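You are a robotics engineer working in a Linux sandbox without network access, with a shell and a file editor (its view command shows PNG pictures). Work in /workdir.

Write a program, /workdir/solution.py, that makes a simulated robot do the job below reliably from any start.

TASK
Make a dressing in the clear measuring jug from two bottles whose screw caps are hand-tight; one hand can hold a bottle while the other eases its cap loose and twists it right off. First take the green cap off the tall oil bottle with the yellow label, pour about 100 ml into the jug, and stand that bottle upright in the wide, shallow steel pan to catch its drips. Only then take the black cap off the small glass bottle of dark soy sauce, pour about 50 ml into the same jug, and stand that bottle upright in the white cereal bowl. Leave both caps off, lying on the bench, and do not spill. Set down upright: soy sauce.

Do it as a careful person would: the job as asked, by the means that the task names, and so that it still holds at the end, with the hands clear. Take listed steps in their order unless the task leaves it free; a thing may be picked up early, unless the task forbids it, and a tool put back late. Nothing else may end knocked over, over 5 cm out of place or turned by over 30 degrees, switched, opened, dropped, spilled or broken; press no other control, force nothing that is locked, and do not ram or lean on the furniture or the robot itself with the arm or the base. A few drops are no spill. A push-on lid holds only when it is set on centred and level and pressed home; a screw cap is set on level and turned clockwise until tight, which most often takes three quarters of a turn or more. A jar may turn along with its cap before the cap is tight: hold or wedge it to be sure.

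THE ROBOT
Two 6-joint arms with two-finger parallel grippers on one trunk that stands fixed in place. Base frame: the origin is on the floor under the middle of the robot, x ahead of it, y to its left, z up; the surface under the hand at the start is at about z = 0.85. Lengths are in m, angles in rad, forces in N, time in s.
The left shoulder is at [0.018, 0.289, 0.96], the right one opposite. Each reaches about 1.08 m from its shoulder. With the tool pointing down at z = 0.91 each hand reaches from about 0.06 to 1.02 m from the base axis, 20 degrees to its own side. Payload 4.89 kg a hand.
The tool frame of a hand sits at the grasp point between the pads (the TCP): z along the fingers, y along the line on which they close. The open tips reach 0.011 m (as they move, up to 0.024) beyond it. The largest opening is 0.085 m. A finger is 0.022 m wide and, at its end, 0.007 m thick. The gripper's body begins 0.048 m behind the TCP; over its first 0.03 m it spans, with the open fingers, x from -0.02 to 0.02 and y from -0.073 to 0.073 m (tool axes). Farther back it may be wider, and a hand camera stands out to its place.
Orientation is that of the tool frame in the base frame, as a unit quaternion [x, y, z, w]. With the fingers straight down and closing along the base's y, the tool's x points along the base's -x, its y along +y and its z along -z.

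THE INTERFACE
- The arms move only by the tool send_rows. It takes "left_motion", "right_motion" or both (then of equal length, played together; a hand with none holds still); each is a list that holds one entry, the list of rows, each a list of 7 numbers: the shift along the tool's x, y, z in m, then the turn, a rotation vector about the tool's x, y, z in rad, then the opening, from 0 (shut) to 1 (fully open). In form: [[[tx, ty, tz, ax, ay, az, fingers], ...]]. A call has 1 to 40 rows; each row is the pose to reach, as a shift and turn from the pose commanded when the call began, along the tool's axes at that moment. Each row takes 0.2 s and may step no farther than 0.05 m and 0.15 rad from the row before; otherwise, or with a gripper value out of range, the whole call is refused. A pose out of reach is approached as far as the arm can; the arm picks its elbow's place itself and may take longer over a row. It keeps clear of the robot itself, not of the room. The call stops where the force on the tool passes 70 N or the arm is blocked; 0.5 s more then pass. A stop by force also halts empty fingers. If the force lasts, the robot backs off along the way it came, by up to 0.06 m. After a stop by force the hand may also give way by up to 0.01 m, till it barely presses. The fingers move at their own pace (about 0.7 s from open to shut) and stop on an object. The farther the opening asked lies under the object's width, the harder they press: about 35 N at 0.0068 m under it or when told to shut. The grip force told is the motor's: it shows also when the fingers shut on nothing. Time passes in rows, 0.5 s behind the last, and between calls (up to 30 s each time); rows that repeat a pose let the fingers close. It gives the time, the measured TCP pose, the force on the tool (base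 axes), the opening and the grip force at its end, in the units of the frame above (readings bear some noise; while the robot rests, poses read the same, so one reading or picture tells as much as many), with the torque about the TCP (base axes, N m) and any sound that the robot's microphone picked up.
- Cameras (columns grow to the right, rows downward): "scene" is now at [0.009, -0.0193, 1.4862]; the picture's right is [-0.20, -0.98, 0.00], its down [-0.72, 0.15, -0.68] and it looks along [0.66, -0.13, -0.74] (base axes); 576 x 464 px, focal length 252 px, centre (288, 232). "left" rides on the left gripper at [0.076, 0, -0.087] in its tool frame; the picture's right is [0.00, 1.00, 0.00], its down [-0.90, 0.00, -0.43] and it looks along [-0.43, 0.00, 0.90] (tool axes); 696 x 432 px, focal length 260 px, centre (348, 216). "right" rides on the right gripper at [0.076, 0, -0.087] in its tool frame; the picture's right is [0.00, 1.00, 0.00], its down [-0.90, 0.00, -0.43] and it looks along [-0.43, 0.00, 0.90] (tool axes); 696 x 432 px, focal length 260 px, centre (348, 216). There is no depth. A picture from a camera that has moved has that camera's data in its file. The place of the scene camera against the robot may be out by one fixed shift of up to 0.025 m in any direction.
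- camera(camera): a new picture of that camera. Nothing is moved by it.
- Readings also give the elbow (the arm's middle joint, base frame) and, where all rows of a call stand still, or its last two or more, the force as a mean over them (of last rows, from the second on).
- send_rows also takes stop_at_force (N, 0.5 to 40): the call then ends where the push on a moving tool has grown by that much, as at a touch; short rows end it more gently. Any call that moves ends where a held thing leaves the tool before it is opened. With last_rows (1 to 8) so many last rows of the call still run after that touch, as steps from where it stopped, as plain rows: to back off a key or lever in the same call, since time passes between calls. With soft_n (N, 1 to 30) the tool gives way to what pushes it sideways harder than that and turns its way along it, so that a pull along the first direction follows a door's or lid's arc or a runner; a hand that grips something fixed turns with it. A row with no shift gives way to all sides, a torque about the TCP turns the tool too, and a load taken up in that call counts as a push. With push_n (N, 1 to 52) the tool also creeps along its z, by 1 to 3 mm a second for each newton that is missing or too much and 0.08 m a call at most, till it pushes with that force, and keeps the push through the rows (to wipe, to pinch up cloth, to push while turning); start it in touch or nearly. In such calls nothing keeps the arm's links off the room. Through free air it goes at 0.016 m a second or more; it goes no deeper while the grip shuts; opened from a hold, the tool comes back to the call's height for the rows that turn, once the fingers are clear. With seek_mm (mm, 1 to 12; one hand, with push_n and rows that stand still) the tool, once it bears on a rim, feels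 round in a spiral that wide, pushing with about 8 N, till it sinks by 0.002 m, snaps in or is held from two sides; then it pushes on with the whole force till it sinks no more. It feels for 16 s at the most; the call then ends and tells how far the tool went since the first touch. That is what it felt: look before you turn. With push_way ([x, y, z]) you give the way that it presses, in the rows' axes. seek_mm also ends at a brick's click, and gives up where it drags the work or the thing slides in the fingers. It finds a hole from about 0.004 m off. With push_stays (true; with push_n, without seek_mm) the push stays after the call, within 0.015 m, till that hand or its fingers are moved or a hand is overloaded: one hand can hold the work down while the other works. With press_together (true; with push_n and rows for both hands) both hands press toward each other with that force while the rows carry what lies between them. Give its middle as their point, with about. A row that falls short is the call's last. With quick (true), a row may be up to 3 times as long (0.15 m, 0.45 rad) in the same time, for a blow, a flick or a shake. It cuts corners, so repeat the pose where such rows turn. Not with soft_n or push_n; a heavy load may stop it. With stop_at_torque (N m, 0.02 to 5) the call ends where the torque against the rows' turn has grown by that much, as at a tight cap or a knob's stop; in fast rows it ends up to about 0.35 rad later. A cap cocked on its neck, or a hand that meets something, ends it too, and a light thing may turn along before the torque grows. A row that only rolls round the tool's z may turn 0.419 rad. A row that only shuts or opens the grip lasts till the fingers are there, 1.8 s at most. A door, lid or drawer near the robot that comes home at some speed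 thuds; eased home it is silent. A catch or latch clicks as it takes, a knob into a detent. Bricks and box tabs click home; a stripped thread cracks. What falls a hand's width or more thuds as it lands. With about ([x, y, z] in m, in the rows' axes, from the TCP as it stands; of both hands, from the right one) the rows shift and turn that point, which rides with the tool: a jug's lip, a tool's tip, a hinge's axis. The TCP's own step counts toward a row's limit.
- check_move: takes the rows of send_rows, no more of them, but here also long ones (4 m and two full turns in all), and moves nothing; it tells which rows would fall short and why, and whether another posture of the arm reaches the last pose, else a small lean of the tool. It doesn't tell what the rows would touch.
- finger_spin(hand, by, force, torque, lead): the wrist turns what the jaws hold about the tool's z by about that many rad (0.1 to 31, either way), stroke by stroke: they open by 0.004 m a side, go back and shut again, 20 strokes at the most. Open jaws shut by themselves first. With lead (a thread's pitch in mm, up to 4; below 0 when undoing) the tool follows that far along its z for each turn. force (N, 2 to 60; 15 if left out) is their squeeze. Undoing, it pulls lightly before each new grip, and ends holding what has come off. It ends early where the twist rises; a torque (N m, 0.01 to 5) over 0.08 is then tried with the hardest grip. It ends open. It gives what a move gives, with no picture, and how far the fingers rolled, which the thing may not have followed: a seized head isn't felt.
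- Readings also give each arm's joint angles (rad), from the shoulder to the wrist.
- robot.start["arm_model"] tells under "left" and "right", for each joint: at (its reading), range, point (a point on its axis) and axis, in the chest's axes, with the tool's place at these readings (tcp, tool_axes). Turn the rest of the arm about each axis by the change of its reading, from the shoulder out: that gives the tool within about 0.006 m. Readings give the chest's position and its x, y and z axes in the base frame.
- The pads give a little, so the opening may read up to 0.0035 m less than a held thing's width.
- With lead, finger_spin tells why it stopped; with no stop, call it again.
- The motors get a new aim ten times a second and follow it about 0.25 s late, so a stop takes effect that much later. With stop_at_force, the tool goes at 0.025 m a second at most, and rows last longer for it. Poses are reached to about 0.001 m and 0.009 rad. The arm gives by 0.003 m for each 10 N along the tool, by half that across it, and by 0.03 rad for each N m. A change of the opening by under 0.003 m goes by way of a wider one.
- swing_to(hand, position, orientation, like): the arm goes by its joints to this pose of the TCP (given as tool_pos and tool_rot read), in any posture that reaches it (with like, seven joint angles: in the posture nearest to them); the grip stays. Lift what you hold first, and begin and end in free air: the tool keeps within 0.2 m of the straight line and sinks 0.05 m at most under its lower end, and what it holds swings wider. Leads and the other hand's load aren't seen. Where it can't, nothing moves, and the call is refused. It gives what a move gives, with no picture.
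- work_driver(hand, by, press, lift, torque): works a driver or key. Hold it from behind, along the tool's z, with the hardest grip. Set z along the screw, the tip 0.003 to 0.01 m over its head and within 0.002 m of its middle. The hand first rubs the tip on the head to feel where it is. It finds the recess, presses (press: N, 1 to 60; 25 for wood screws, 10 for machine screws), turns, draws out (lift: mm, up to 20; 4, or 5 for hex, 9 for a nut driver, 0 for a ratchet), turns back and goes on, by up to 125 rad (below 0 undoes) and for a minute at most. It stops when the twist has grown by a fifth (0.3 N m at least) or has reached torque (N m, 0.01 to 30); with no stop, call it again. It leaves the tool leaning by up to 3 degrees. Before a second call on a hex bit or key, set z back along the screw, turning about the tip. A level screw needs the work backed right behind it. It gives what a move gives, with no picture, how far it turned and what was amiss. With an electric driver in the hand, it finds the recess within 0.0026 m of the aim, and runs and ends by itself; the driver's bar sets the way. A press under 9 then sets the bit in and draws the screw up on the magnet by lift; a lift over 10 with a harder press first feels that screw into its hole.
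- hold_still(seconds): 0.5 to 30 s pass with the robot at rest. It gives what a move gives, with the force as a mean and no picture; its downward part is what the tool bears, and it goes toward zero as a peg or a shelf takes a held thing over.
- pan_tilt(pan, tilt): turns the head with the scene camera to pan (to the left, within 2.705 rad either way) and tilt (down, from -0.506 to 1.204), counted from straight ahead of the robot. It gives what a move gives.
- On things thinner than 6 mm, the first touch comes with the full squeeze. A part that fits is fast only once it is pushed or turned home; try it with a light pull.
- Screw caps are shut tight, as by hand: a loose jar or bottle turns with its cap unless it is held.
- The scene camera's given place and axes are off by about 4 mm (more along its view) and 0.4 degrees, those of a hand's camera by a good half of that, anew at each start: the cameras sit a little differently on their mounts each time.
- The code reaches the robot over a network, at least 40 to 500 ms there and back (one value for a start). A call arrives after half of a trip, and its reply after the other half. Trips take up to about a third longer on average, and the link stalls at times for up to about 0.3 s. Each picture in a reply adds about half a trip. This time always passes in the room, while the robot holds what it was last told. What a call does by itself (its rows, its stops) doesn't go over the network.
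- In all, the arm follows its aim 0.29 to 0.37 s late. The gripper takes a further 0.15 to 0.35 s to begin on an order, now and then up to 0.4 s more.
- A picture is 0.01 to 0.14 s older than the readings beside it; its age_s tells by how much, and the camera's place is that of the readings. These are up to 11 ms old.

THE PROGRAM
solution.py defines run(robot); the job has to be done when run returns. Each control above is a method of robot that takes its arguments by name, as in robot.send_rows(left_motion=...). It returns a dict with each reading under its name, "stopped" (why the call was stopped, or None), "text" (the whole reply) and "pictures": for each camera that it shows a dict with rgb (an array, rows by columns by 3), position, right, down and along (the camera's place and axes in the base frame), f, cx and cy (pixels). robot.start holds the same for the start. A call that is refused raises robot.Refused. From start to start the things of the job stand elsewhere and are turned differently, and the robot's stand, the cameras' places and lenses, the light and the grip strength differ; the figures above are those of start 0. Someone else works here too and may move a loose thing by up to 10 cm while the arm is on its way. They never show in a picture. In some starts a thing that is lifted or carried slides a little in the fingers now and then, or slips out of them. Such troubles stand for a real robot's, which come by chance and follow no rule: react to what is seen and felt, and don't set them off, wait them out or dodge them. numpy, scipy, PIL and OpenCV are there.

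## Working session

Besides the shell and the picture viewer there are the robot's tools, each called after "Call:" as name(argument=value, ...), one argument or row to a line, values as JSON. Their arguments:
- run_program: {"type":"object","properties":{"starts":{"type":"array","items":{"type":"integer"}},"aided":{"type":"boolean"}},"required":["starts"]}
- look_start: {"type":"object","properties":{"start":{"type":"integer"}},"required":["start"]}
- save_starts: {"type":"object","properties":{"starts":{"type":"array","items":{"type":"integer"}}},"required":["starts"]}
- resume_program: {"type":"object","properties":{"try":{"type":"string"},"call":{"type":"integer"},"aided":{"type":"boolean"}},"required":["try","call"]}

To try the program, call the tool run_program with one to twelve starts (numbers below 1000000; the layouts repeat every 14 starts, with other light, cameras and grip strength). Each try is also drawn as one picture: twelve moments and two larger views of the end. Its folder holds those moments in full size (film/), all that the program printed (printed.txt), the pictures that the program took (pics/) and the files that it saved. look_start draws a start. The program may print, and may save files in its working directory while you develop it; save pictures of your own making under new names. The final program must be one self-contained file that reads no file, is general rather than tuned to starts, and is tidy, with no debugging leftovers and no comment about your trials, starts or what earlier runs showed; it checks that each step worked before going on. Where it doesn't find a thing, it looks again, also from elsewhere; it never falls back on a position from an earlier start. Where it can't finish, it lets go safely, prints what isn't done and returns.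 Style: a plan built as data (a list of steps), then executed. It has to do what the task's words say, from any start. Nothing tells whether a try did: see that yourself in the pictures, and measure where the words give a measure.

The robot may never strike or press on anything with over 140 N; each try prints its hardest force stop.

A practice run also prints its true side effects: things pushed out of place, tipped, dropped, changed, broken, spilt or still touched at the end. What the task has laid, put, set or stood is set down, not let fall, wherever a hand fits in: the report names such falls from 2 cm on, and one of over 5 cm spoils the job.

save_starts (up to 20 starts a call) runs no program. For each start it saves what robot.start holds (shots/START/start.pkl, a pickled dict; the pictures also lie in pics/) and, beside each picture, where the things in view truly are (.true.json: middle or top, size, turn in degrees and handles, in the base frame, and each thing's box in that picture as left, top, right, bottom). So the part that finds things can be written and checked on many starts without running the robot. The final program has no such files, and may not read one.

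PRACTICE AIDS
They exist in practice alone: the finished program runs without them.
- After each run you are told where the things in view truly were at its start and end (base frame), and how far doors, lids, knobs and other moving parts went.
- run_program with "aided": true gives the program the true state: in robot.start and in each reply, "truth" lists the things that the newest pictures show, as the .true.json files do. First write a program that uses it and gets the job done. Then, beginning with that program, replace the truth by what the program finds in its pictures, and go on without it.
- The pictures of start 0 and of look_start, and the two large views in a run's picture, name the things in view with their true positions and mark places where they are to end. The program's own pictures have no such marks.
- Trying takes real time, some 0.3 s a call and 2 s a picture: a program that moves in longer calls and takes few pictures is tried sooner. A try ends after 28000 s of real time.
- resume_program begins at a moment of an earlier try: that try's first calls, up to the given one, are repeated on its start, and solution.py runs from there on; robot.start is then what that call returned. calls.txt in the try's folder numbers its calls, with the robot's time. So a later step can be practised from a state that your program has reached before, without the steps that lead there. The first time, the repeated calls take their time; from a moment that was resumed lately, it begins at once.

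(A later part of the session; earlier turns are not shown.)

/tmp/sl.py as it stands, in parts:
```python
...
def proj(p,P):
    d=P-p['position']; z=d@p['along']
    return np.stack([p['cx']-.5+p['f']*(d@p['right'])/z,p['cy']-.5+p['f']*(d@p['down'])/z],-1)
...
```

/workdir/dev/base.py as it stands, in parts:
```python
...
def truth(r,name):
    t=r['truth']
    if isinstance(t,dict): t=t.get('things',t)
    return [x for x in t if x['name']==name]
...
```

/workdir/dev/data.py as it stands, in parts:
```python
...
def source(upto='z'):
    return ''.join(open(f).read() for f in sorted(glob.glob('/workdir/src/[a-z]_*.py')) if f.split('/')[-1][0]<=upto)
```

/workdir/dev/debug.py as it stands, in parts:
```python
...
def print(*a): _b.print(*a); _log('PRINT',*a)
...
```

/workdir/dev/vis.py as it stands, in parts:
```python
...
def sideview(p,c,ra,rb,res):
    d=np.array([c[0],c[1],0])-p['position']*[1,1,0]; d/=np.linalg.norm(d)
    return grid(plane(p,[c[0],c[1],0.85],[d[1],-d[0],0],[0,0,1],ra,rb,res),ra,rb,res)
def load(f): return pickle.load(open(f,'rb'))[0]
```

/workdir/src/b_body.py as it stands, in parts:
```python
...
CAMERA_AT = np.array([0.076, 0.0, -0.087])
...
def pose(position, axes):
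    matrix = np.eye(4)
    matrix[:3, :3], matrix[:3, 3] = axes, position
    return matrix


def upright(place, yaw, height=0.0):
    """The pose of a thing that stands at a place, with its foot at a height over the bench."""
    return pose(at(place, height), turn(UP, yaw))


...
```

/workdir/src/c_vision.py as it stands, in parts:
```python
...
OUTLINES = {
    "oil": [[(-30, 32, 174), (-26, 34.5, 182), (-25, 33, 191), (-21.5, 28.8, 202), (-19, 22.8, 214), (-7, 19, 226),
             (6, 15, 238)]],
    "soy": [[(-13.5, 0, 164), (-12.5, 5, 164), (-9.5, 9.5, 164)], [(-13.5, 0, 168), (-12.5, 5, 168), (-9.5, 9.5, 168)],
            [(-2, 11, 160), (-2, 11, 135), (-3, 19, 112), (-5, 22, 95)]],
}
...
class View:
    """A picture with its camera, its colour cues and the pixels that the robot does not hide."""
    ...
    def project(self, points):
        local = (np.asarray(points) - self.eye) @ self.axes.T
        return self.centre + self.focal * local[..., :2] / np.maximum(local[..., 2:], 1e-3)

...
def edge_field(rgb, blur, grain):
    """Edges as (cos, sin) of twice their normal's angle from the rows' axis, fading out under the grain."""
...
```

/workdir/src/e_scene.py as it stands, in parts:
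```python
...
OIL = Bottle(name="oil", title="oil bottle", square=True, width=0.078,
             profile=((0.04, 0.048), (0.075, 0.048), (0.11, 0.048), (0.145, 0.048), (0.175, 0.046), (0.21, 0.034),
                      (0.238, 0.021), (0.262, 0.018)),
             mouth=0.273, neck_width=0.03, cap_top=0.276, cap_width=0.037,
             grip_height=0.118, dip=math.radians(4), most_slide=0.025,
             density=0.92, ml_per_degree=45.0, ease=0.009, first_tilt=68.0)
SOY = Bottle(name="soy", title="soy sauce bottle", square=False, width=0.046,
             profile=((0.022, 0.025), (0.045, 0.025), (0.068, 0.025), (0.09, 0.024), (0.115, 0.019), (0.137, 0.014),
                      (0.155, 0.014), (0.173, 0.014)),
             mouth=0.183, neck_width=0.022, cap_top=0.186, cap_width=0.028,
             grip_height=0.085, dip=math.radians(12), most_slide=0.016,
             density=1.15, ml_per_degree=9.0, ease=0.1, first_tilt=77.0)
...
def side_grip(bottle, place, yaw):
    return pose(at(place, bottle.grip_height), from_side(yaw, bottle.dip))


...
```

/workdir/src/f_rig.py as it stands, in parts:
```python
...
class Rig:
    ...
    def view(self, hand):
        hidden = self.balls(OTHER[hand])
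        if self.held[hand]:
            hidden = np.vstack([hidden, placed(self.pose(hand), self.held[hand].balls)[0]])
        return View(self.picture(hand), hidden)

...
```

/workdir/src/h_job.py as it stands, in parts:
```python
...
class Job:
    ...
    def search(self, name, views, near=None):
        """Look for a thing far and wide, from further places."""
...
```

```bash
cd /workdir; cat dev/mock.py | head -150; cat dev/both.sh
```

```text
"""Kinematic mock of the robot, with truth in place of vision: tests the planning."""
import sys,time,os; sys.path.insert(0,'/workdir/dev')
from data import *
exec(source())
RealView=View; RealClutter=Clutter
def clutters():
    f='/workdir/dev/clutters.pkl'
    if os.path.exists(f) and os.path.getmtime(f)>os.path.getmtime('/workdir/src/d_clutter.py'): return pickle.load(open(f,'rb'))
    C={}
    for name,s,pics,T in surveys('0[01][019]_*'):
        C[s%14]=RealClutter([RealView(*p) for p in pics],[(T[n],POSTS[n][0][0]+(0.055 if n=='jug' else 0.03)) for n in('oil','soy','jug','pan','bowl')])
    pickle.dump(C,open(f,'wb')); return C
CL=clutters()
B={'oil':OIL,'soy':SOY}
class Mock:
    class Refused(Exception): pass
    def __init__(s,T,rng):
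        s.rng=rng; s.clock=0.; s.n=0; s.cpu=time.process_time()
        s.T={k:upright(T[k],np.radians(T.get(k+'_yaw',0))) for k in('oil','soy','jug','pan','bowl')}
        s.P={'left':pose((.45,.15,1.23),from_above(0)),'right':pose((.36,-.14,1.3),from_above(0))}
        s.w={'left':1,'right':1}; s.g={'left':.085,'right':.085}; s.held={'left':None,'right':None}; s.capped={'oil':True,'soy':True}
        s.out={'oil':0.,'soy':0.}; s.spill=0.; s.start=s.reply(); s.events=[]
    def reply(s,stopped=None,**k):
        t=time.process_time(); s.clock+=2*(t-s.cpu)+.1; s.n+=1
        r={'clock':s.clock,'stopped':stopped,'text':'',**k}
        for h in s.P:
            r[h+'_tool_pos']=s.P[h][:3,3].copy(); r[h+'_tool_rot']=Rotation.from_matrix(s.P[h][:3,:3]).as_quat(); r[h+'_finger_gap']=s.g[h]
            r[h+'_joint angles']=[0,0,0,0,0,s.w[h],0]; r[h+'_gripper_force']=35 if s.held[h] or s.g[h]<.002 else 0; r[h+'_force']=[0,0,0]
        s.cpu=time.process_time(); return r
    def floor(s,p):
        for d in FLOORS:
            r=np.linalg.norm(s.T[d][:2,3]-p[:2])
            if r<.03: return BENCH+FLOORS[d]
        return BENCH
    def flow(s,dt):
        h=s.held['left']
        if not h: return
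        b=B[h[0]]; T=s.T[h[0]]; tilt=np.degrees(np.arccos(min(1,T[2,2]))); on={'oil':77.7,'soy':88}[h[0]]
        head=max(b.ml_per_degree*(tilt-on)-s.out[h[0]],0); d=head-head/(1+.5*b.ease*np.sqrt(head)*dt)**2
        s.out[h[0]]+=d
        if np.linalg.norm((T@[0,0,b.mouth,1])[:2]-s.T['jug'][:2,3])>.045: s.spill+=d
    def wait(s,dt): s.clock+=dt; s.flow(dt)
    def send_rows(s,left_motion=None,right_motion=None,stop_at_force=None,**k):
        h='left' if left_motion else 'right'; rows=np.array((left_motion or right_motion)[0]); P0=s.P[h]; prev=np.zeros(7); stopped=None
        if len(rows)>40: raise s.Refused('rows')
        for r in rows:
            if np.linalg.norm(r[:3]-prev[:3])>.05 or (Rotation.from_rotvec(r[3:6])*Rotation.from_rotvec(prev[3:6]).inv()).magnitude()>.15: raise s.Refused('step')
            prev=r
        for r in rows:
            P=P0@pose(r[:3],Rotation.from_rotvec(r[3:6]).as_matrix())
            dt=max(.2,np.linalg.norm(P[:3,3]-s.P[h][:3,3])/.025) if stop_at_force else .2
            if not joint_gap(posture(h,P,wrist=s.w[h])[0])[0]>-.01: s.events.append('REACH %s %s'%(h,P[:3,3].round(3)))
            if s.held[h]:
                n,seat=s.held[h]; T=P@seat
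                if T[2,3]<s.floor(T[:3,3])-.0025 and T[2,2]>.9:
                    if not stop_at_force: s.events.append('RAM '+n)
                    stopped='the force on the tool changed by as much as was asked'; break
                s.T[n]=T
            s.P[h]=P; s.wait(dt); had=s.held[h]; s.hook(h)
            if had and not s.held[h]: stopped='the held thing left the tool'; break
        want=rows[-1][6]*.085
        if s.held[h] and want>s.g[h]:
            n=s.held[h][0]; s.held[h]=None; fall=s.T[n][2,3]-s.floor(s.T[n][:3,3])
            if not any(x and x[0]==n for x in s.held.values()):
                if fall>.01: s.events.append('FALL %s %.3f'%(n,fall))
                s.T[n]=upright(s.T[n][:2,3],bearing(s.T[n][:3,0]),s.floor(s.T[n][:3,3])-BENCH)
        if not s.held[h]:
            s.g[h]=want
            if want==0:
                s.wait(1)
                for n,T in s.T.items():
                    if n[:3] in B and np.linalg.norm(T[:2,3]-(s.P[h]@[0,0,.013*(h=='right'),1])[:2])<.012 and 'cap' not in n and (h=='left' or s.P[h][2,3]-T[2,3]<B[n[:3]].cap_top+.008) and not stopped:
                        b=B[n[:3]]; s.held[h]=(n,np.linalg.inv(s.P[h])@T)
                        s.g[h]=b.width-.002 if h=='left' else b.cap_width if s.capped.get(n,True) else b.neck_width
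        s.wait(.5); return s.reply(stopped)
    trouble=0
    def hook(s,h):
        if not s.trouble: return
        r=s.rng.uniform()/s.trouble; held=s.held[h]
        if held and s.T[held[0]][2,2]>.97 and s.T[held[0]][2,3]>BENCH+.008:
            n,seat=held; T=s.T[n]; high=T[2,3]-s.floor(T[:3,3])
            if 'cap' in n and r<.005:
                s.T[n]=upright(T[:2,3]+s.rng.normal(0,.02,2),0); s.held[h]=None; s.g[h]=0; s.events.append('capslip'); return
            if 'cap' not in n and r<.006:
                d=min(high,s.rng.choice([.005,.008,.013,.033]) if h=='left' else .006); s.held[h]=(n,seat@pose(-UP*d,np.eye(3))); s.T[n]=s.P[h]@s.held[h][1]; s.events.append('slide%s%.0f'%(n[0],d*1000))
        if .1<r<.1012 and s.n>20 and not (s.held['left'] and s.T[s.held['left'][0]][2,2]<.4):
            n=s.rng.choice(['oil','soy','jug','pan','bowl']); P={k:v[:2,3] for k,v in s.T.items()}
            if not any(x and x[0]==n for x in s.held.values()) and not any(np.linalg.norm(P[n]-P[k])<.04 for k in P if k!=n):
                q=displaced(P,s.C,s.rng,[n])[n]
                if not any(x and np.linalg.norm(q-P[x[0]])<.2 for x in s.held.values()): s.T[n][:2,3]=q; s.events.append('move%s@%d>%.0f,%.0f'%(n,s.clock,*(100*q)))
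    def finger_spin(s,**k):
        n=s.held['right'][0]; s.capped[n]=False; s.T[n+' cap']=shifted(s.T[n],UP*(B[n].cap_top-.015)); s.P['right']=shifted(s.P['right'],UP*.003)
        s.held['right']=(n+' cap',np.linalg.inv(s.P['right'])@s.T[n+' cap']); s.wait(24); return s.reply('it has come off its thread and is still held')
    def hold_still(s,seconds):
        s.wait(seconds/2); h=s.held['left']; w=0
        if h: w={'oil':8.72,'soy':1.82}[h[0]]-s.out[h[0]]*B[h[0]].density*9.81e-3
        s.wait(seconds/2); return s.reply(**{'left_mean force':[0,0,-w+s.rng.normal()*.17/np.sqrt(seconds)],'right_mean force':[0,0,0]})
    def camera(s,camera): return s.reply(pictures={camera:None})
    def swing_to(s,hand,position,orientation,like):
        s.P[hand]=pose(position,Rotation.from_quat(orientation).as_matrix()); s.w[hand]=-1; s.wait(6); return s.reply()
def displaced(T,C,rng,names):
    T=dict(T)
    for n in names:
        for _ in range(200):
            p=T[n]+rng.uniform(.04,.1)*heading(rng.uniform(0,7))[:2]; r=POSTS[n][0][0]+(.03 if n=='jug' else 0)
            if p[0]>.25 and all(np.linalg.norm(p-T[o])>r+POSTS[o][0][0]+.02+(.03 if o=='jug' else 0) for o in('oil','soy','jug','pan','bowl') if o!=n) and C.gap(np.array([[[*p,.88,r]]]))[0]>0.0: T[n]=p; break
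    return T
def trial(k,seed=0,moves=0,verbose=False,setup=None):
    global sag,View,Clutter,locate,flats_turn,handle_turn,print
    rng=np.random.default_rng([k,seed]); T=layout(k); names=list(rng.permutation(['oil','soy','jug','pan','bowl'])[:moves])
    T=displaced(T,CL[k],rng,names)
    if seed: T['oil_yaw']=rng.uniform(0,360); T['jug_yaw']=rng.uniform(0,360)
    M=Mock(T,rng); log=[]; globals()['M']=M
    M.C=CL[k]; M.trouble=float(os.environ.get('TROUBLE',0))
    View=lambda *a:None; Clutter=lambda *a:CL[k]
    def locate(views,name,near=None,within=.13,*a,**kw):
        M.clock+=.6 if near is not None else 3; p=M.T[name.replace('open ','')][:2,3]+rng.normal(0,.001,2)
        return p,(.7 if near is None or abs(p-near).max()<within else .1)
    sag=lambda v,n,where:(where[:3,3]-M.T[n][:3,3])@where[:3,2]+rng.normal(0,.001)
    flats_turn=lambda *a:bearing(M.T['oil'][:3,0])%(np.pi/2); handle_turn=lambda *a:bearing(M.T['jug'][:3,0])
    import builtins; print=lambda *a:(log.append(' '.join(map(str,a))),verbose and builtins.print('%.0f'%M.clock,*a))
    S.update(log=log,verbose=verbose,notes=[],minroom=1)
    t=time.process_time(); run(M); print=builtins.print
    ok=all(np.linalg.norm(M.T[b][:2,3]-M.T[d][:2,3])<.015 for b,d in(('oil','pan'),('soy','bowl'))) and not any(M.held.values())
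    print(k,seed,*names,'OK' if ok else 'FAIL','%.0fs cpu %.0f'%(M.clock,time.process_time()-t),'ml %.0f %.0f'%(M.out['oil'],M.out['soy']),'spill %.0f'%M.spill if M.spill>.5 else '','room %.3f'%S['minroom'],*(S['notes'] if not M.trouble else []),*M.events[:9],*[l.split(': ')[-1]+';' for l in log if 'poured' not in l and 'is made' not in l][:4],flush=True)
    return ok
S={}
def wrap(cls,name,after):
    f=getattr(cls,name)
    def g(*a,**k):
        t=time.process_time(); r=f(*a,**k); S['cpu']=time.process_time()-t; after(r,*a,**k); return r
    setattr(cls,name,g)
def _route(r,s,h,a,b,**k):
    room=s.room(h,along([a]+r,.02,.1),**k).min(); S['minroom']=min(S['minroom'],room if room<min(s.room(h,[a,b],**k))-.004 else 1)
    if S['verbose']: print('  route',h,b[:3,3].round(3),len(r),'top %.2f room %.3f %.1fs'%(max(c[2,3] for c in r),room,S['cpu']))
wrap(Scene,'route',_route)
wrap(Scene,'dish_grip',lambda r,s,l,d:S['notes'].append('%s%.0f/%.0f'%(d[0],np.degrees(bearing(r[0][:3,2])),1000*r[1])))
wrap(Scene,'hand_over',lambda r,s,b,*a,**k:S['notes'].append('%s>%.0f,%.0f/%.0f(L%.0f)%.0fs'%(b.name,*(100*r[1][:2,3]),np.degrees(r[2]),np.degrees(np.arccos(min(1,-r[0][2,2]))),S['cpu'])))
wrap(Job,'set_aside',lambda r,s,h:S['notes'].append('%s@%.0f,%.0f'%(s.rig.held[h].name.replace(' ',''),*(100*s.rig.where(h)[:2,3]))))
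if __name__=='__main__':
    a=sys.argv[1:]; ks=range(14) if a[0]=='all' else eval('['+a[0]+']')
    for seed in eval(a[1]) if len(a)>1 else [0]:
        for k in ks: trial(k,seed,int(a[2]) if len(a)>2 else 0,len(a)>3)
#!/bin/sh
cd /workdir; export OMP_NUM_THREADS=1 OPENBLAS_NUM_THREADS=1
python3 dev/mock.py 0,1,2,3,4,5,6 "$@" > /tmp/a.txt 2>&1 &
python3 dev/mock.py 7,8,9,10,11,12,13 "$@" > /tmp/b.txt 2>&1; wait; cat /tmp/a.txt /tmp/b.txt | cut -c1-230
```

```bash
cd /workdir; cat dev/vis.py | head -60; cat dev/data.py | head -60; cat dev/tfind.py
```

```text
import numpy as np, cv2, pickle
def proj(p,P):
    d=np.asarray(P)-p['position']; z=d@p['along']
    return np.stack([p['cx']+p['f']*(d@p['right'])/z,p['cy']+p['f']*(d@p['down'])/z],-1)
def plane(p,o,a,b,ra,rb,res):
    A=np.arange(ra[0],ra[1],res);B=np.arange(rb[1],rb[0],-res)
    P=np.array(o)+A[None,:,None]*np.array(a)+B[:,None,None]*np.array(b)
    uv=proj(p,P).astype(np.float32)-0.5
    return cv2.remap(p['rgb'],uv[...,0],uv[...,1],cv2.INTER_CUBIC)
def grid(im,ra,rb,res,step=0.01):
    im=im.copy()
    for a in np.arange(np.ceil(ra[0]/step),ra[1]/step):
        x=int(round((a*step-ra[0])/res))
        for b in np.arange(np.ceil(rb[0]/step),rb[1]/step):
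            y=int(round((rb[1]-b*step)/res)); c=(255,0,0) if (a%5==0 or b%5==0) else (0,90,255)
            cv2.circle(im,(x,y),1,c,-1)
    for b in np.arange(np.ceil(rb[0]/0.05),rb[1]/0.05):
        cv2.putText(im,f'{b*0.05:.2f}',(0,int((rb[1]-b*0.05)/res)),0,0.4,(255,255,0))
    return im
def sideview(p,c,ra,rb,res):
    d=np.array([c[0],c[1],0])-p['position']*[1,1,0]; d/=np.linalg.norm(d)
    return grid(plane(p,[c[0],c[1],0.85],[d[1],-d[0],0],[0,0,1],ra,rb,res),ra,rb,res)
def load(f): return pickle.load(open(f,'rb'))[0]
import pickle,glob,numpy as np,json,os
def truth_of(things):
    T={}
    for t in things or []:
        n=t['name']; c=np.array(t.get('centre',t.get('top',[0,0,0])))
        if n=='sunflower oil bottle': T['oil']=c[:2]; T['oil_yaw']=t['yaw']
        if n=='soy sauce bottle': T['soy']=c[:2]
        if n=='measuring jug':
            a=np.radians(t['yaw']); T['jug']=c[:2]-0.0125*np.array([np.cos(a),np.sin(a)]); T['jug_yaw']=t['yaw']
        if n=='shallow pan': T['pan']=c[:2]
        if n=='bowl': T['bowl']=c[:2]
        if n=='used noodle cup': T['cup']=c[:2]
    return T
def surveys(pattern='*'):
    """name, start, [(picture, hidden)], truth"""
    for d in sorted(glob.glob('/workdir/runs/'+pattern)):
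        name=d.split('/')[-1]; s=int(name.split('start')[1])
        if os.path.exists(d+'/survey2.pkl'):
            S=pickle.load(open(d+'/survey2.pkl','rb')); T={}
            for x in S: T.update(truth_of(x[2]))
            yield name,s,[(x[1],x[3]) for x in S],T
        elif len(glob.glob(d+'/v0*.pkl'))>=6 and os.path.exists(d+'/log.txt') and 'STEP find' in open(d+'/log.txt').read(200):
            S=[pickle.load(open(f,'rb')) for f in sorted(glob.glob(d+'/v[0-9]*.pkl'))[:6]]; t=S[-1][2]
            if not t: 
                T=layout(s%14)
            else: T={k:t[k][0][:2] for k in('oil','soy','jug','pan','bowl')}; T['oil_yaw']=t['oil'][1]; T['jug_yaw']=t['jug'][1]
            yield name,s,[x[:2] for x in S],T
def layout(k):
    return pickle.load(open('/workdir/dev/layouts.pkl','rb'))[k]
def source(upto='z'):
    return ''.join(open(f).read() for f in sorted(glob.glob('/workdir/src/[a-z]_*.py')) if f.split('/')[-1][0]<=upto)
import sys,time; sys.path.insert(0,'/workdir/dev')
from samples import *; exec(data.source())
cv2.setNumThreads(1); rng=np.random.default_rng(0)
RAD={'oil':.056,'soy':.034,'jug':.072,'pan':.104,'bowl':.087}
pats=tuple(sys.argv[1].split(','))
for name in sys.argv[2:]:
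    R=[]
    S=list(samples(name,pats,far=.8 if name in('pan','open oil') else .62))
    S=[s for s in S if s[1]>19]; S=S[::max(1,len(S)//60)]
    for d,n,p,hid,c,foot,T in S:
        v=View(p,hid); r=max(.02,RAD.get(name.replace('open ',''),.02)-.01); a=np.linspace(0,6.28,16)
        pts=np.concatenate([np.c_[c[0]+r*np.cos(a),c[1]+r*np.sin(a),np.full(16,.85+h)] for h in(0,HT[name])]); uv=v.project(pts).astype('f')
        vis_=cv2.remap(v.clear,uv[None,:,0],uv[None,:,1],cv2.INTER_NEAREST).mean()
        if vis_<.6: continue
        av=[(T[k][0][:2],q) for k,q in RAD.items() if k in T and k!=name.replace('open ','') and not foot and np.linalg.norm(T[k][0][:2]-c)>q]
        pl,sc=locate([v],name,c,.14,BENCH+foot,av); near=c+rng.uniform(.025,.1)*heading(rng.uniform(0,7))[:2]
        p2,s2=locate([v],name,near,.14,BENCH+foot,av)
        R.append((f'{d}#{n}',np.linalg.norm(pl-c),sc,np.linalg.norm(p2-c),s2,np.linalg.norm(p2-near),vis_))
    A=np.array([r[1:] for r in R]); ok=(A[:,0]<.012)&(A[:,1]+.1>SURE[name]); bad=(A[:,4]<.012)&(A[:,3]+.1>SURE[name])
    print(name,len(R),'same ok %.2f'%ok.mean(),'scores',np.percentile(A[A[:,0]<.012,1],[0,10,50]).round(2),'err',(np.percentile(A[ok,0],[50,90,100])*1000).round(1),'moved right %.2f'%((A[:,2]<.012)&(A[:,3]>SURE[name])).mean(),'stale',bad.sum(),[(r[0],round(r[1],3),round(r[2],2),round(float(r[6]),2)) for r,o in zip(R,ok) if not o][:6],flush=True)
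```

```bash
cd /workdir; cat > dev/level.py <<'E'
"""Side views of the jug from the logged pictures: after the oil (k=1) and after the soy (k=2)."""
import sys; sys.path.insert(0,'/workdir/dev')
import glob,pickle,re,numpy as np,vis,cv2
from PIL import Image
ims=[]; K=int(sys.argv[2])
for d in sorted(glob.glob('/workdir/runs/'+sys.argv[1])):
    L=open(d+'/log.txt').read(); pours=[(int(m[1]),int(m[2])) for m in re.finditer(r'#(\d+) PRINT poured about (\d+)',L)]
    best=None
    for f in sorted(glob.glob(d+'/v[0-9]*.pkl')):
        n=int(f[-7:-4]); k=sum(n>a for a,_ in pours)
        if k!=K: continue
        p,hid,T=pickle.load(open(f,'rb'))
        p={**p,**{q:np.array(p[q]) for q in('position','right','down','along')}}
        c=T['jug'][0][:2]; e=np.array([*c,.865])-p['position']; uv=vis.proj(p,[*c,.865]); sl=np.degrees(np.arctan2(np.hypot(*e[:2]),-e[2]))
        free=(25<uv[0]<670 and 20<uv[1]<240) or (abs(uv[0]-348)<70 and uv[1]<330 and len(hid))
        q=np.sin(np.radians(sl))/np.linalg.norm(e)
        if e@p['along']>0 and free and len(hid) and (best is None or q>best[0]): best=(q,sl,n,p,c,np.linalg.norm(e))
    if best is None: continue
    q,sl,n,p,c,dist=best
    print(d[-2:],n,'slant %.0f dist %.2f'%(sl,dist),pours)
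    e=np.array([*c,0])-p['position']*np.array([1,1,0]); e/=np.linalg.norm(e)
    im=vis.sideview(p,c-e[:2]*.049,(-.07,.07),(-.02,.1),.00035); cv2.putText(im,f'{d[-2:]} {K}',(300,20),0,.6,(255,255,0)); ims.append(im)
while len(ims)%4: ims.append(ims[0]*0)
Image.fromarray(np.vstack([np.hstack(ims[i:i+4]) for i in range(0,len(ims),4)])).save('/workdir/m%d.png'%K)
E
python3 dev/level.py '013_*' 1; python3 dev/level.py '013_*' 2
```

```text
26 216 slant 44 dist 0.33 [(126, 99), (277, 50)]
27 197 slant 44 dist 0.33 [(135, 98), (265, 48)]
28 198 slant 44 dist 0.32 [(139, 97), (303, 48)]
29 189 slant 44 dist 0.33 [(123, 101), (269, 49)]
30 207 slant 45 dist 0.33 [(137, 102), (298, 50)]
31 205 slant 35 dist 0.34 [(138, 96), (285, 49)]
32 203 slant 34 dist 0.33 [(127, 97), (280, 49)]
33 204 slant 44 dist 0.33 [(129, 98), (296, 48)]
34 199 slant 35 dist 0.34 [(122, 102), (288, 48)]
35 200 slant 44 dist 0.33 [(136, 102), (276, 50)]
36 194 slant 44 dist 0.33 [(124, 98), (262, 49)]
38 189 slant 44 dist 0.33 [(126, 100), (287, 48)]
26 290 slant 54 dist 0.40 [(126, 99), (277, 50)]
27 278 slant 50 dist 0.53 [(135, 98), (265, 48)]
28 316 slant 47 dist 0.42 [(139, 97), (303, 48)]
29 276 slant 33 dist 0.41 [(123, 101), (269, 49)]
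30 311 slant 35 dist 0.36 [(137, 102), (298, 50)]
31 297 slant 42 dist 0.49 [(138, 96), (285, 49)]
32 287 slant 43 dist 0.46 [(127, 97), (280, 49)]
33 303 slant 47 dist 0.53 [(129, 98), (296, 48)]
34 295 slant 38 dist 0.46 [(122, 102), (288, 48)]
35 292 slant 37 dist 0.45 [(136, 102), (276, 50)]
36 269 slant 41 dist 0.48 [(124, 98), (262, 49)]
38 294 slant 46 dist 0.52 [(126, 100), (287, 48)]
```

View /workdir/m1.png

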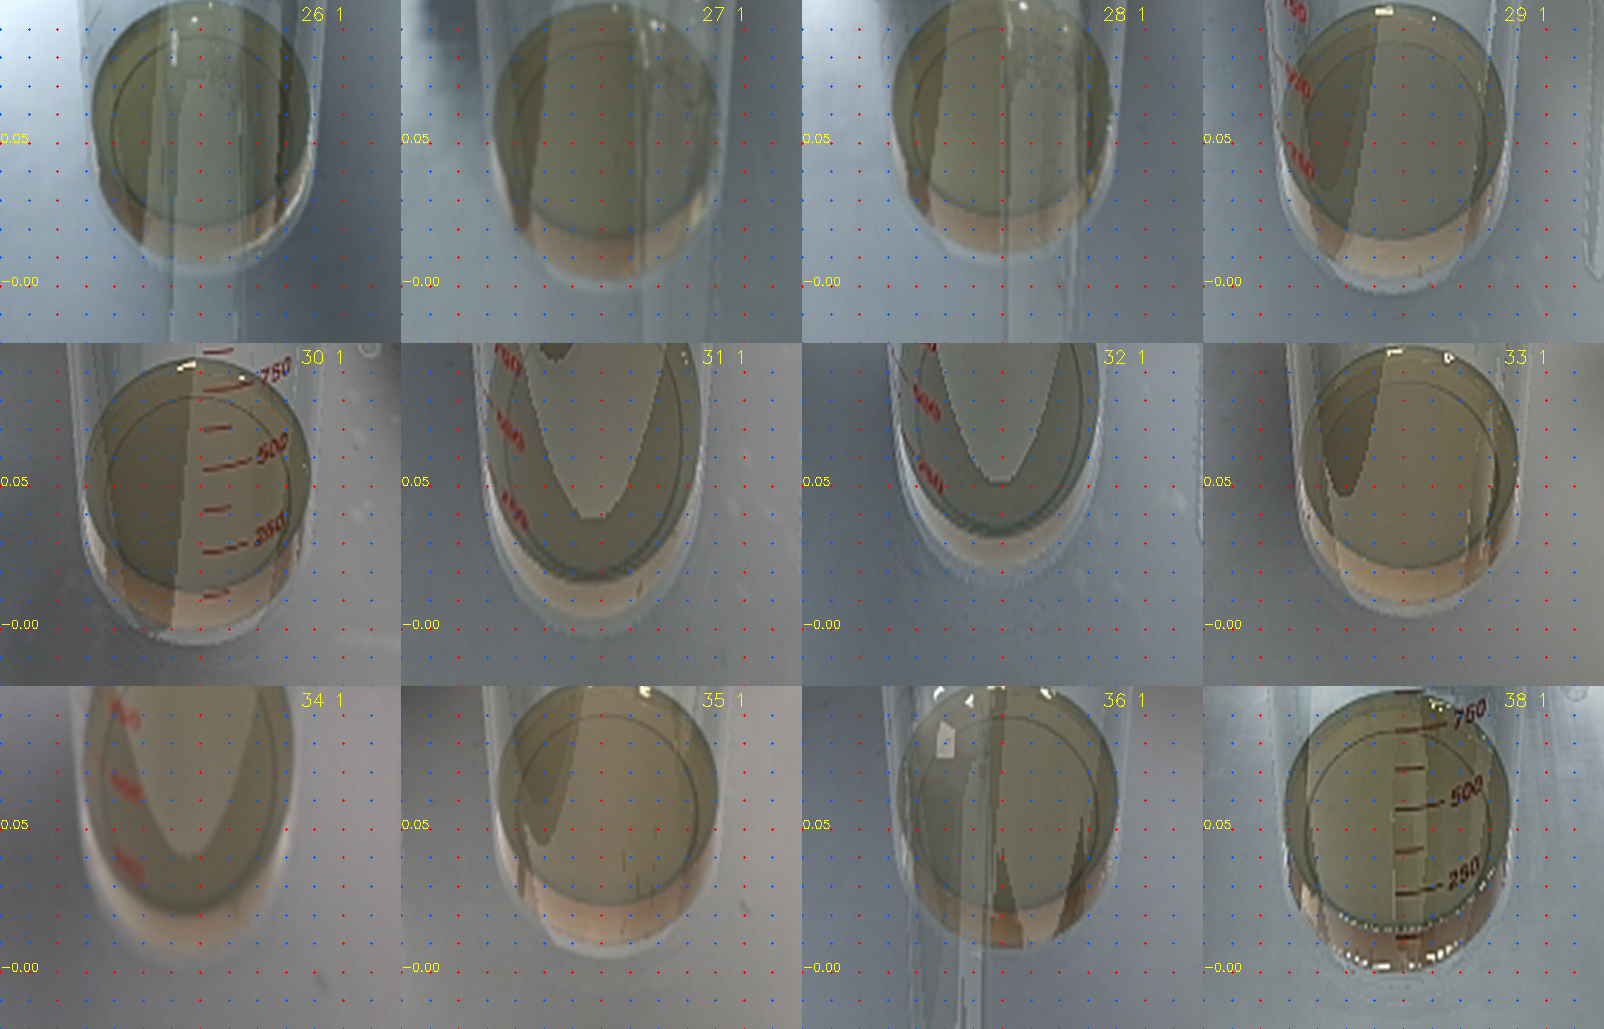

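View /workdir/m2.png

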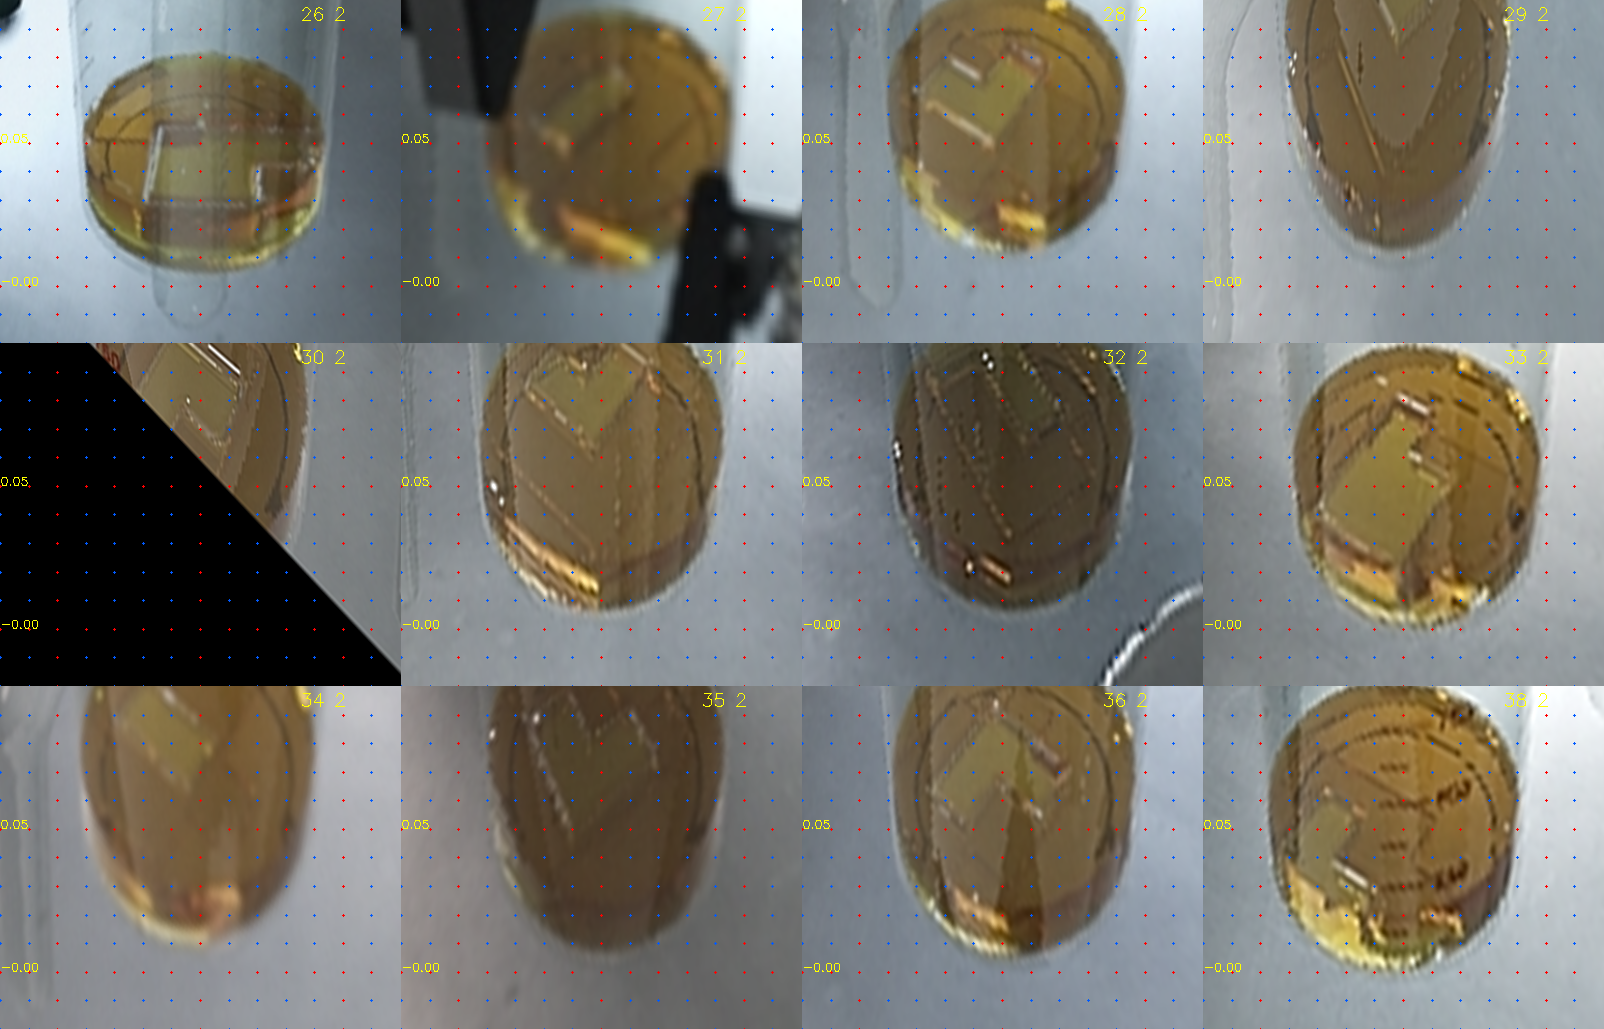

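```bash
cd /workdir; cp -r src src_v3; cat > dev/tsag2.py <<'E'
"""Shift of the held bottle as seen by the left camera, against the truth."""
import sys,re; sys.path.insert(0,'/workdir/dev')
from data import *; exec(source())
def shift(view,name,where,xs):
    field = [cv2.GaussianBlur(layer, (0, 0), 1.0) for layer in edge_field(view.rgb, 0.7, 2.0)]
    shifts = np.array(list(itertools.product(xs, np.arange(-3, 3.1, 0.5), np.arange(-50, 9))))
    found = seen = 0
    for corners, side in itertools.product(OUTLINES[name], (1, -1)):
        curve = ndimage.zoom(np.array(corners, float), (40 / len(corners), 1), order=1) * [1, side, 1]
        pixels = view.project(0.001 * (curve + shifts[:, None]) @ where[:3, :3].T + where[:3, 3])
        cols, rows = np.moveaxis(pixels.astype(np.float32), -1, 0)
        normal = 2 * np.arctan2(-np.gradient(rows, axis=1), np.gradient(cols, axis=1))
        cos, sin = (cv2.remap(layer, cols, rows, cv2.INTER_LINEAR) for layer in field)
        inside = (rows > 2) & (rows < view.centre[1] + 0.3 * view.focal)
        found = found + ((cos * np.cos(normal) + sin * np.sin(normal)) * inside).sum(axis=1)
        seen = seen + inside.sum(axis=1)
    s=found/(seen+5); return shifts[s.argmax()],s.max()
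for d in sorted(glob.glob('/workdir/runs/013_*')):
    L=open(d+'/log.txt').read(); cut=int(re.search(r'#(\d+) STEP take the black',L)[1]); out=[]
    for m in re.finditer(r'#(\d+)    sag (-?\d+)',L):
        n=int(m[1]); b=OIL if n<cut else SOY
        if b.name not in sys.argv[1:]: continue
        p,hid,T=pickle.load(open(d+'/v%03d.pkl'%n,'rb')); v=View(p)
        Rc=np.array([[0,1,0],[-.9,0,-.43],[-.43,0,.9]]); Rc=Rc/np.linalg.norm(Rc,axis=1,keepdims=True)
        R=v.axes.T@Rc; P=pose(v.eye-R@CAMERA_AT,R)
        where=P@np.linalg.inv(side_grip(b,(0,0),0))@upright((0,0),0)
        t=(np.linalg.inv(where)@[*T[b.name][0],1])[:3]*1000-[0,0,136 if b is OIL else 91]
        s,sc=shift(v,b.name,where,np.arange(-4,19,2))
        out.append('%d,%d(%.2f)|%.0f,%.0f'%(s[0],s[2],sc,t[0],t[2]))
    print(d[-2:],*out,flush=True)
E
python3 dev/tsag2.py soy; python3 dev/tsag2.py oil
```

```text
26 4,0(0.78)|0,1 12,-28(0.75)|4,-21 6,1(0.77)|3,1 14,-22(0.79)|13,-21 14,1(0.75)|12,2 14,1(0.75)|13,1 16,1(0.69)|13,-0 18,1(0.64)|13,0 18,1(0.65)|14,0 18,1(0.64)|14,0
27 0,0(0.76)|-1,2 6,-1(0.75)|-1,1 0,0(0.74)|-1,1 6,-1(0.71)|-1,1 -4,1(0.71)|-2,1 6,-1(0.67)|-1,1
28 8,-1(0.75)|-0,3 8,-1(0.74)|-0,2 8,-1(0.75)|0,2 8,-1(0.74)|1,2 8,-1(0.74)|1,3 8,-1(0.72)|1,2
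29 18,-6(0.77)|-0,2 18,-6(0.77)|-0,1 14,-5(0.77)|-1,2 12,-3(0.72)|-3,1 12,-3(0.72)|-3,2 12,-3(0.71)|-3,1
30 10,-3(0.75)|1,2 6,-2(0.74)|2,3 6,-2(0.76)|1,3 2,-1(0.77)|1,2 2,-1(0.78)|2,2 6,-2(0.75)|1,2
31 14,-4(0.74)|-0,2 10,-3(0.72)|-0,2 10,-3(0.68)|0,2 10,-3(0.68)|-0,2 10,-3(0.68)|-0,2 10,-3(0.70)|-0,2
32 16,-6(0.77)|1,1 16,-6(0.78)|1,1 16,-6(0.73)|-0,1 10,-5(0.72)|-0,1 10,-5(0.72)|-1,1 6,-4(0.74)|0,1
33 16,-3(0.79)|4,3 12,-2(0.78)|5,2 2,0(0.78)|5,3 2,0(0.81)|5,2 2,0(0.80)|6,3 12,-2(0.78)|6,2
34 6,-1(0.79)|1,0 6,-1(0.79)|1,-1 6,-1(0.74)|2,-1 0,-4(0.77)|-4,-2 0,-4(0.78)|-4,-2 -4,-3(0.76)|-4,-2
35 16,-5(0.75)|1,2 16,-5(0.74)|2,2 16,-5(0.75)|1,2
36 12,-4(0.82)|-0,2 12,-4(0.81)|0,1 12,-4(0.74)|0,1 12,-4(0.74)|0,1 4,-2(0.72)|-0,2 6,-3(0.78)|-1,1
38 10,3(0.76)|2,3 10,3(0.75)|2,2 10,3(0.73)|2,2 6,4(0.71)|2,2 6,4(0.68)|2,3 6,4(0.72)|3,2
26 0,2(0.55)|3,1 0,2(0.50)|3,1 0,4(0.52)|3,1 -4,-7(0.54)|1,-7 0,-4(0.52)|1,-7 -4,-7(0.59)|1,-7
27 -4,0(0.52)|-2,-1 -4,0(0.58)|-2,-1 -4,0(0.56)|-2,0 -4,1(0.47)|-2,-0 -4,1(0.47)|-2,1 -4,1(0.49)|-2,0
28 2,-1(0.61)|-1,0 2,-1(0.60)|-1,1 2,-1(0.54)|-0,1 6,0(0.51)|0,1 6,0(0.52)|-0,1 2,0(0.52)|-1,1
29 8,0(0.58)|1,2 8,0(0.61)|1,3 8,0(0.57)|1,2 8,-4(0.48)|1,-2 8,-4(0.43)|1,-2 6,-5(0.44)|1,-2
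30 4,-1(0.65)|2,1 4,-1(0.65)|2,0 4,-1(0.58)|2,1 4,-1(0.52)|2,1 4,-1(0.52)|2,1 2,-3(0.57)|2,1
31 4,2(0.55)|-2,3 4,2(0.54)|-1,3 4,2(0.54)|-2,4 4,-4(0.49)|-2,-4 4,-4(0.51)|-3,-3 2,-5(0.59)|-2,-3
32 6,-1(0.70)|2,1 6,-20(0.66)|3,-18 8,-20(0.61)|3,-18 6,-20(0.58)|3,-18 8,-19(0.53)|4,-18 6,-20(0.57)|4,-18 8,-19(0.57)|4,-18 8,-19(0.58)|3,-18
33 0,-1(0.62)|1,0 0,-1(0.60)|1,1 -2,-2(0.56)|1,0 -2,-2(0.60)|2,0 -2,-2(0.52)|1,0 -2,-2(0.56)|0,1 -2,-2(0.56)|1,1 -2,-2(0.59)|1,0
34 2,3(0.61)|3,2 2,3(0.66)|2,2 2,3(0.54)|3,2 6,7(0.46)|3,1 6,7(0.46)|3,1 0,-5(0.57)|1,-6 0,-5(0.58)|1,-5 0,-5(0.59)|1,-5 0,-5(0.56)|1,-6
35 6,-1(0.53)|2,1 8,0(0.54)|2,2 8,1(0.61)|3,2 6,-7(0.56)|1,-4 6,-7(0.56)|2,-4 6,-6(0.61)|2,-5
36 6,-1(0.66)|2,-0 6,-1(0.67)|1,0 4,-2(0.62)|1,1 6,-8(0.51)|-1,-9 2,-11(0.57)|-1,-10 2,-22(0.57)|-2,-20 0,-21(0.57)|-1,-20 2,-22(0.58)|-1,-20 2,-22(0.59)|-1,-19
38 2,4(0.58)|2,1 2,4(0.57)|2,2 2,4(0.58)|2,2 2,4(0.51)|2,1 2,4(0.53)|2,2 2,4(0.53)|2,1
```

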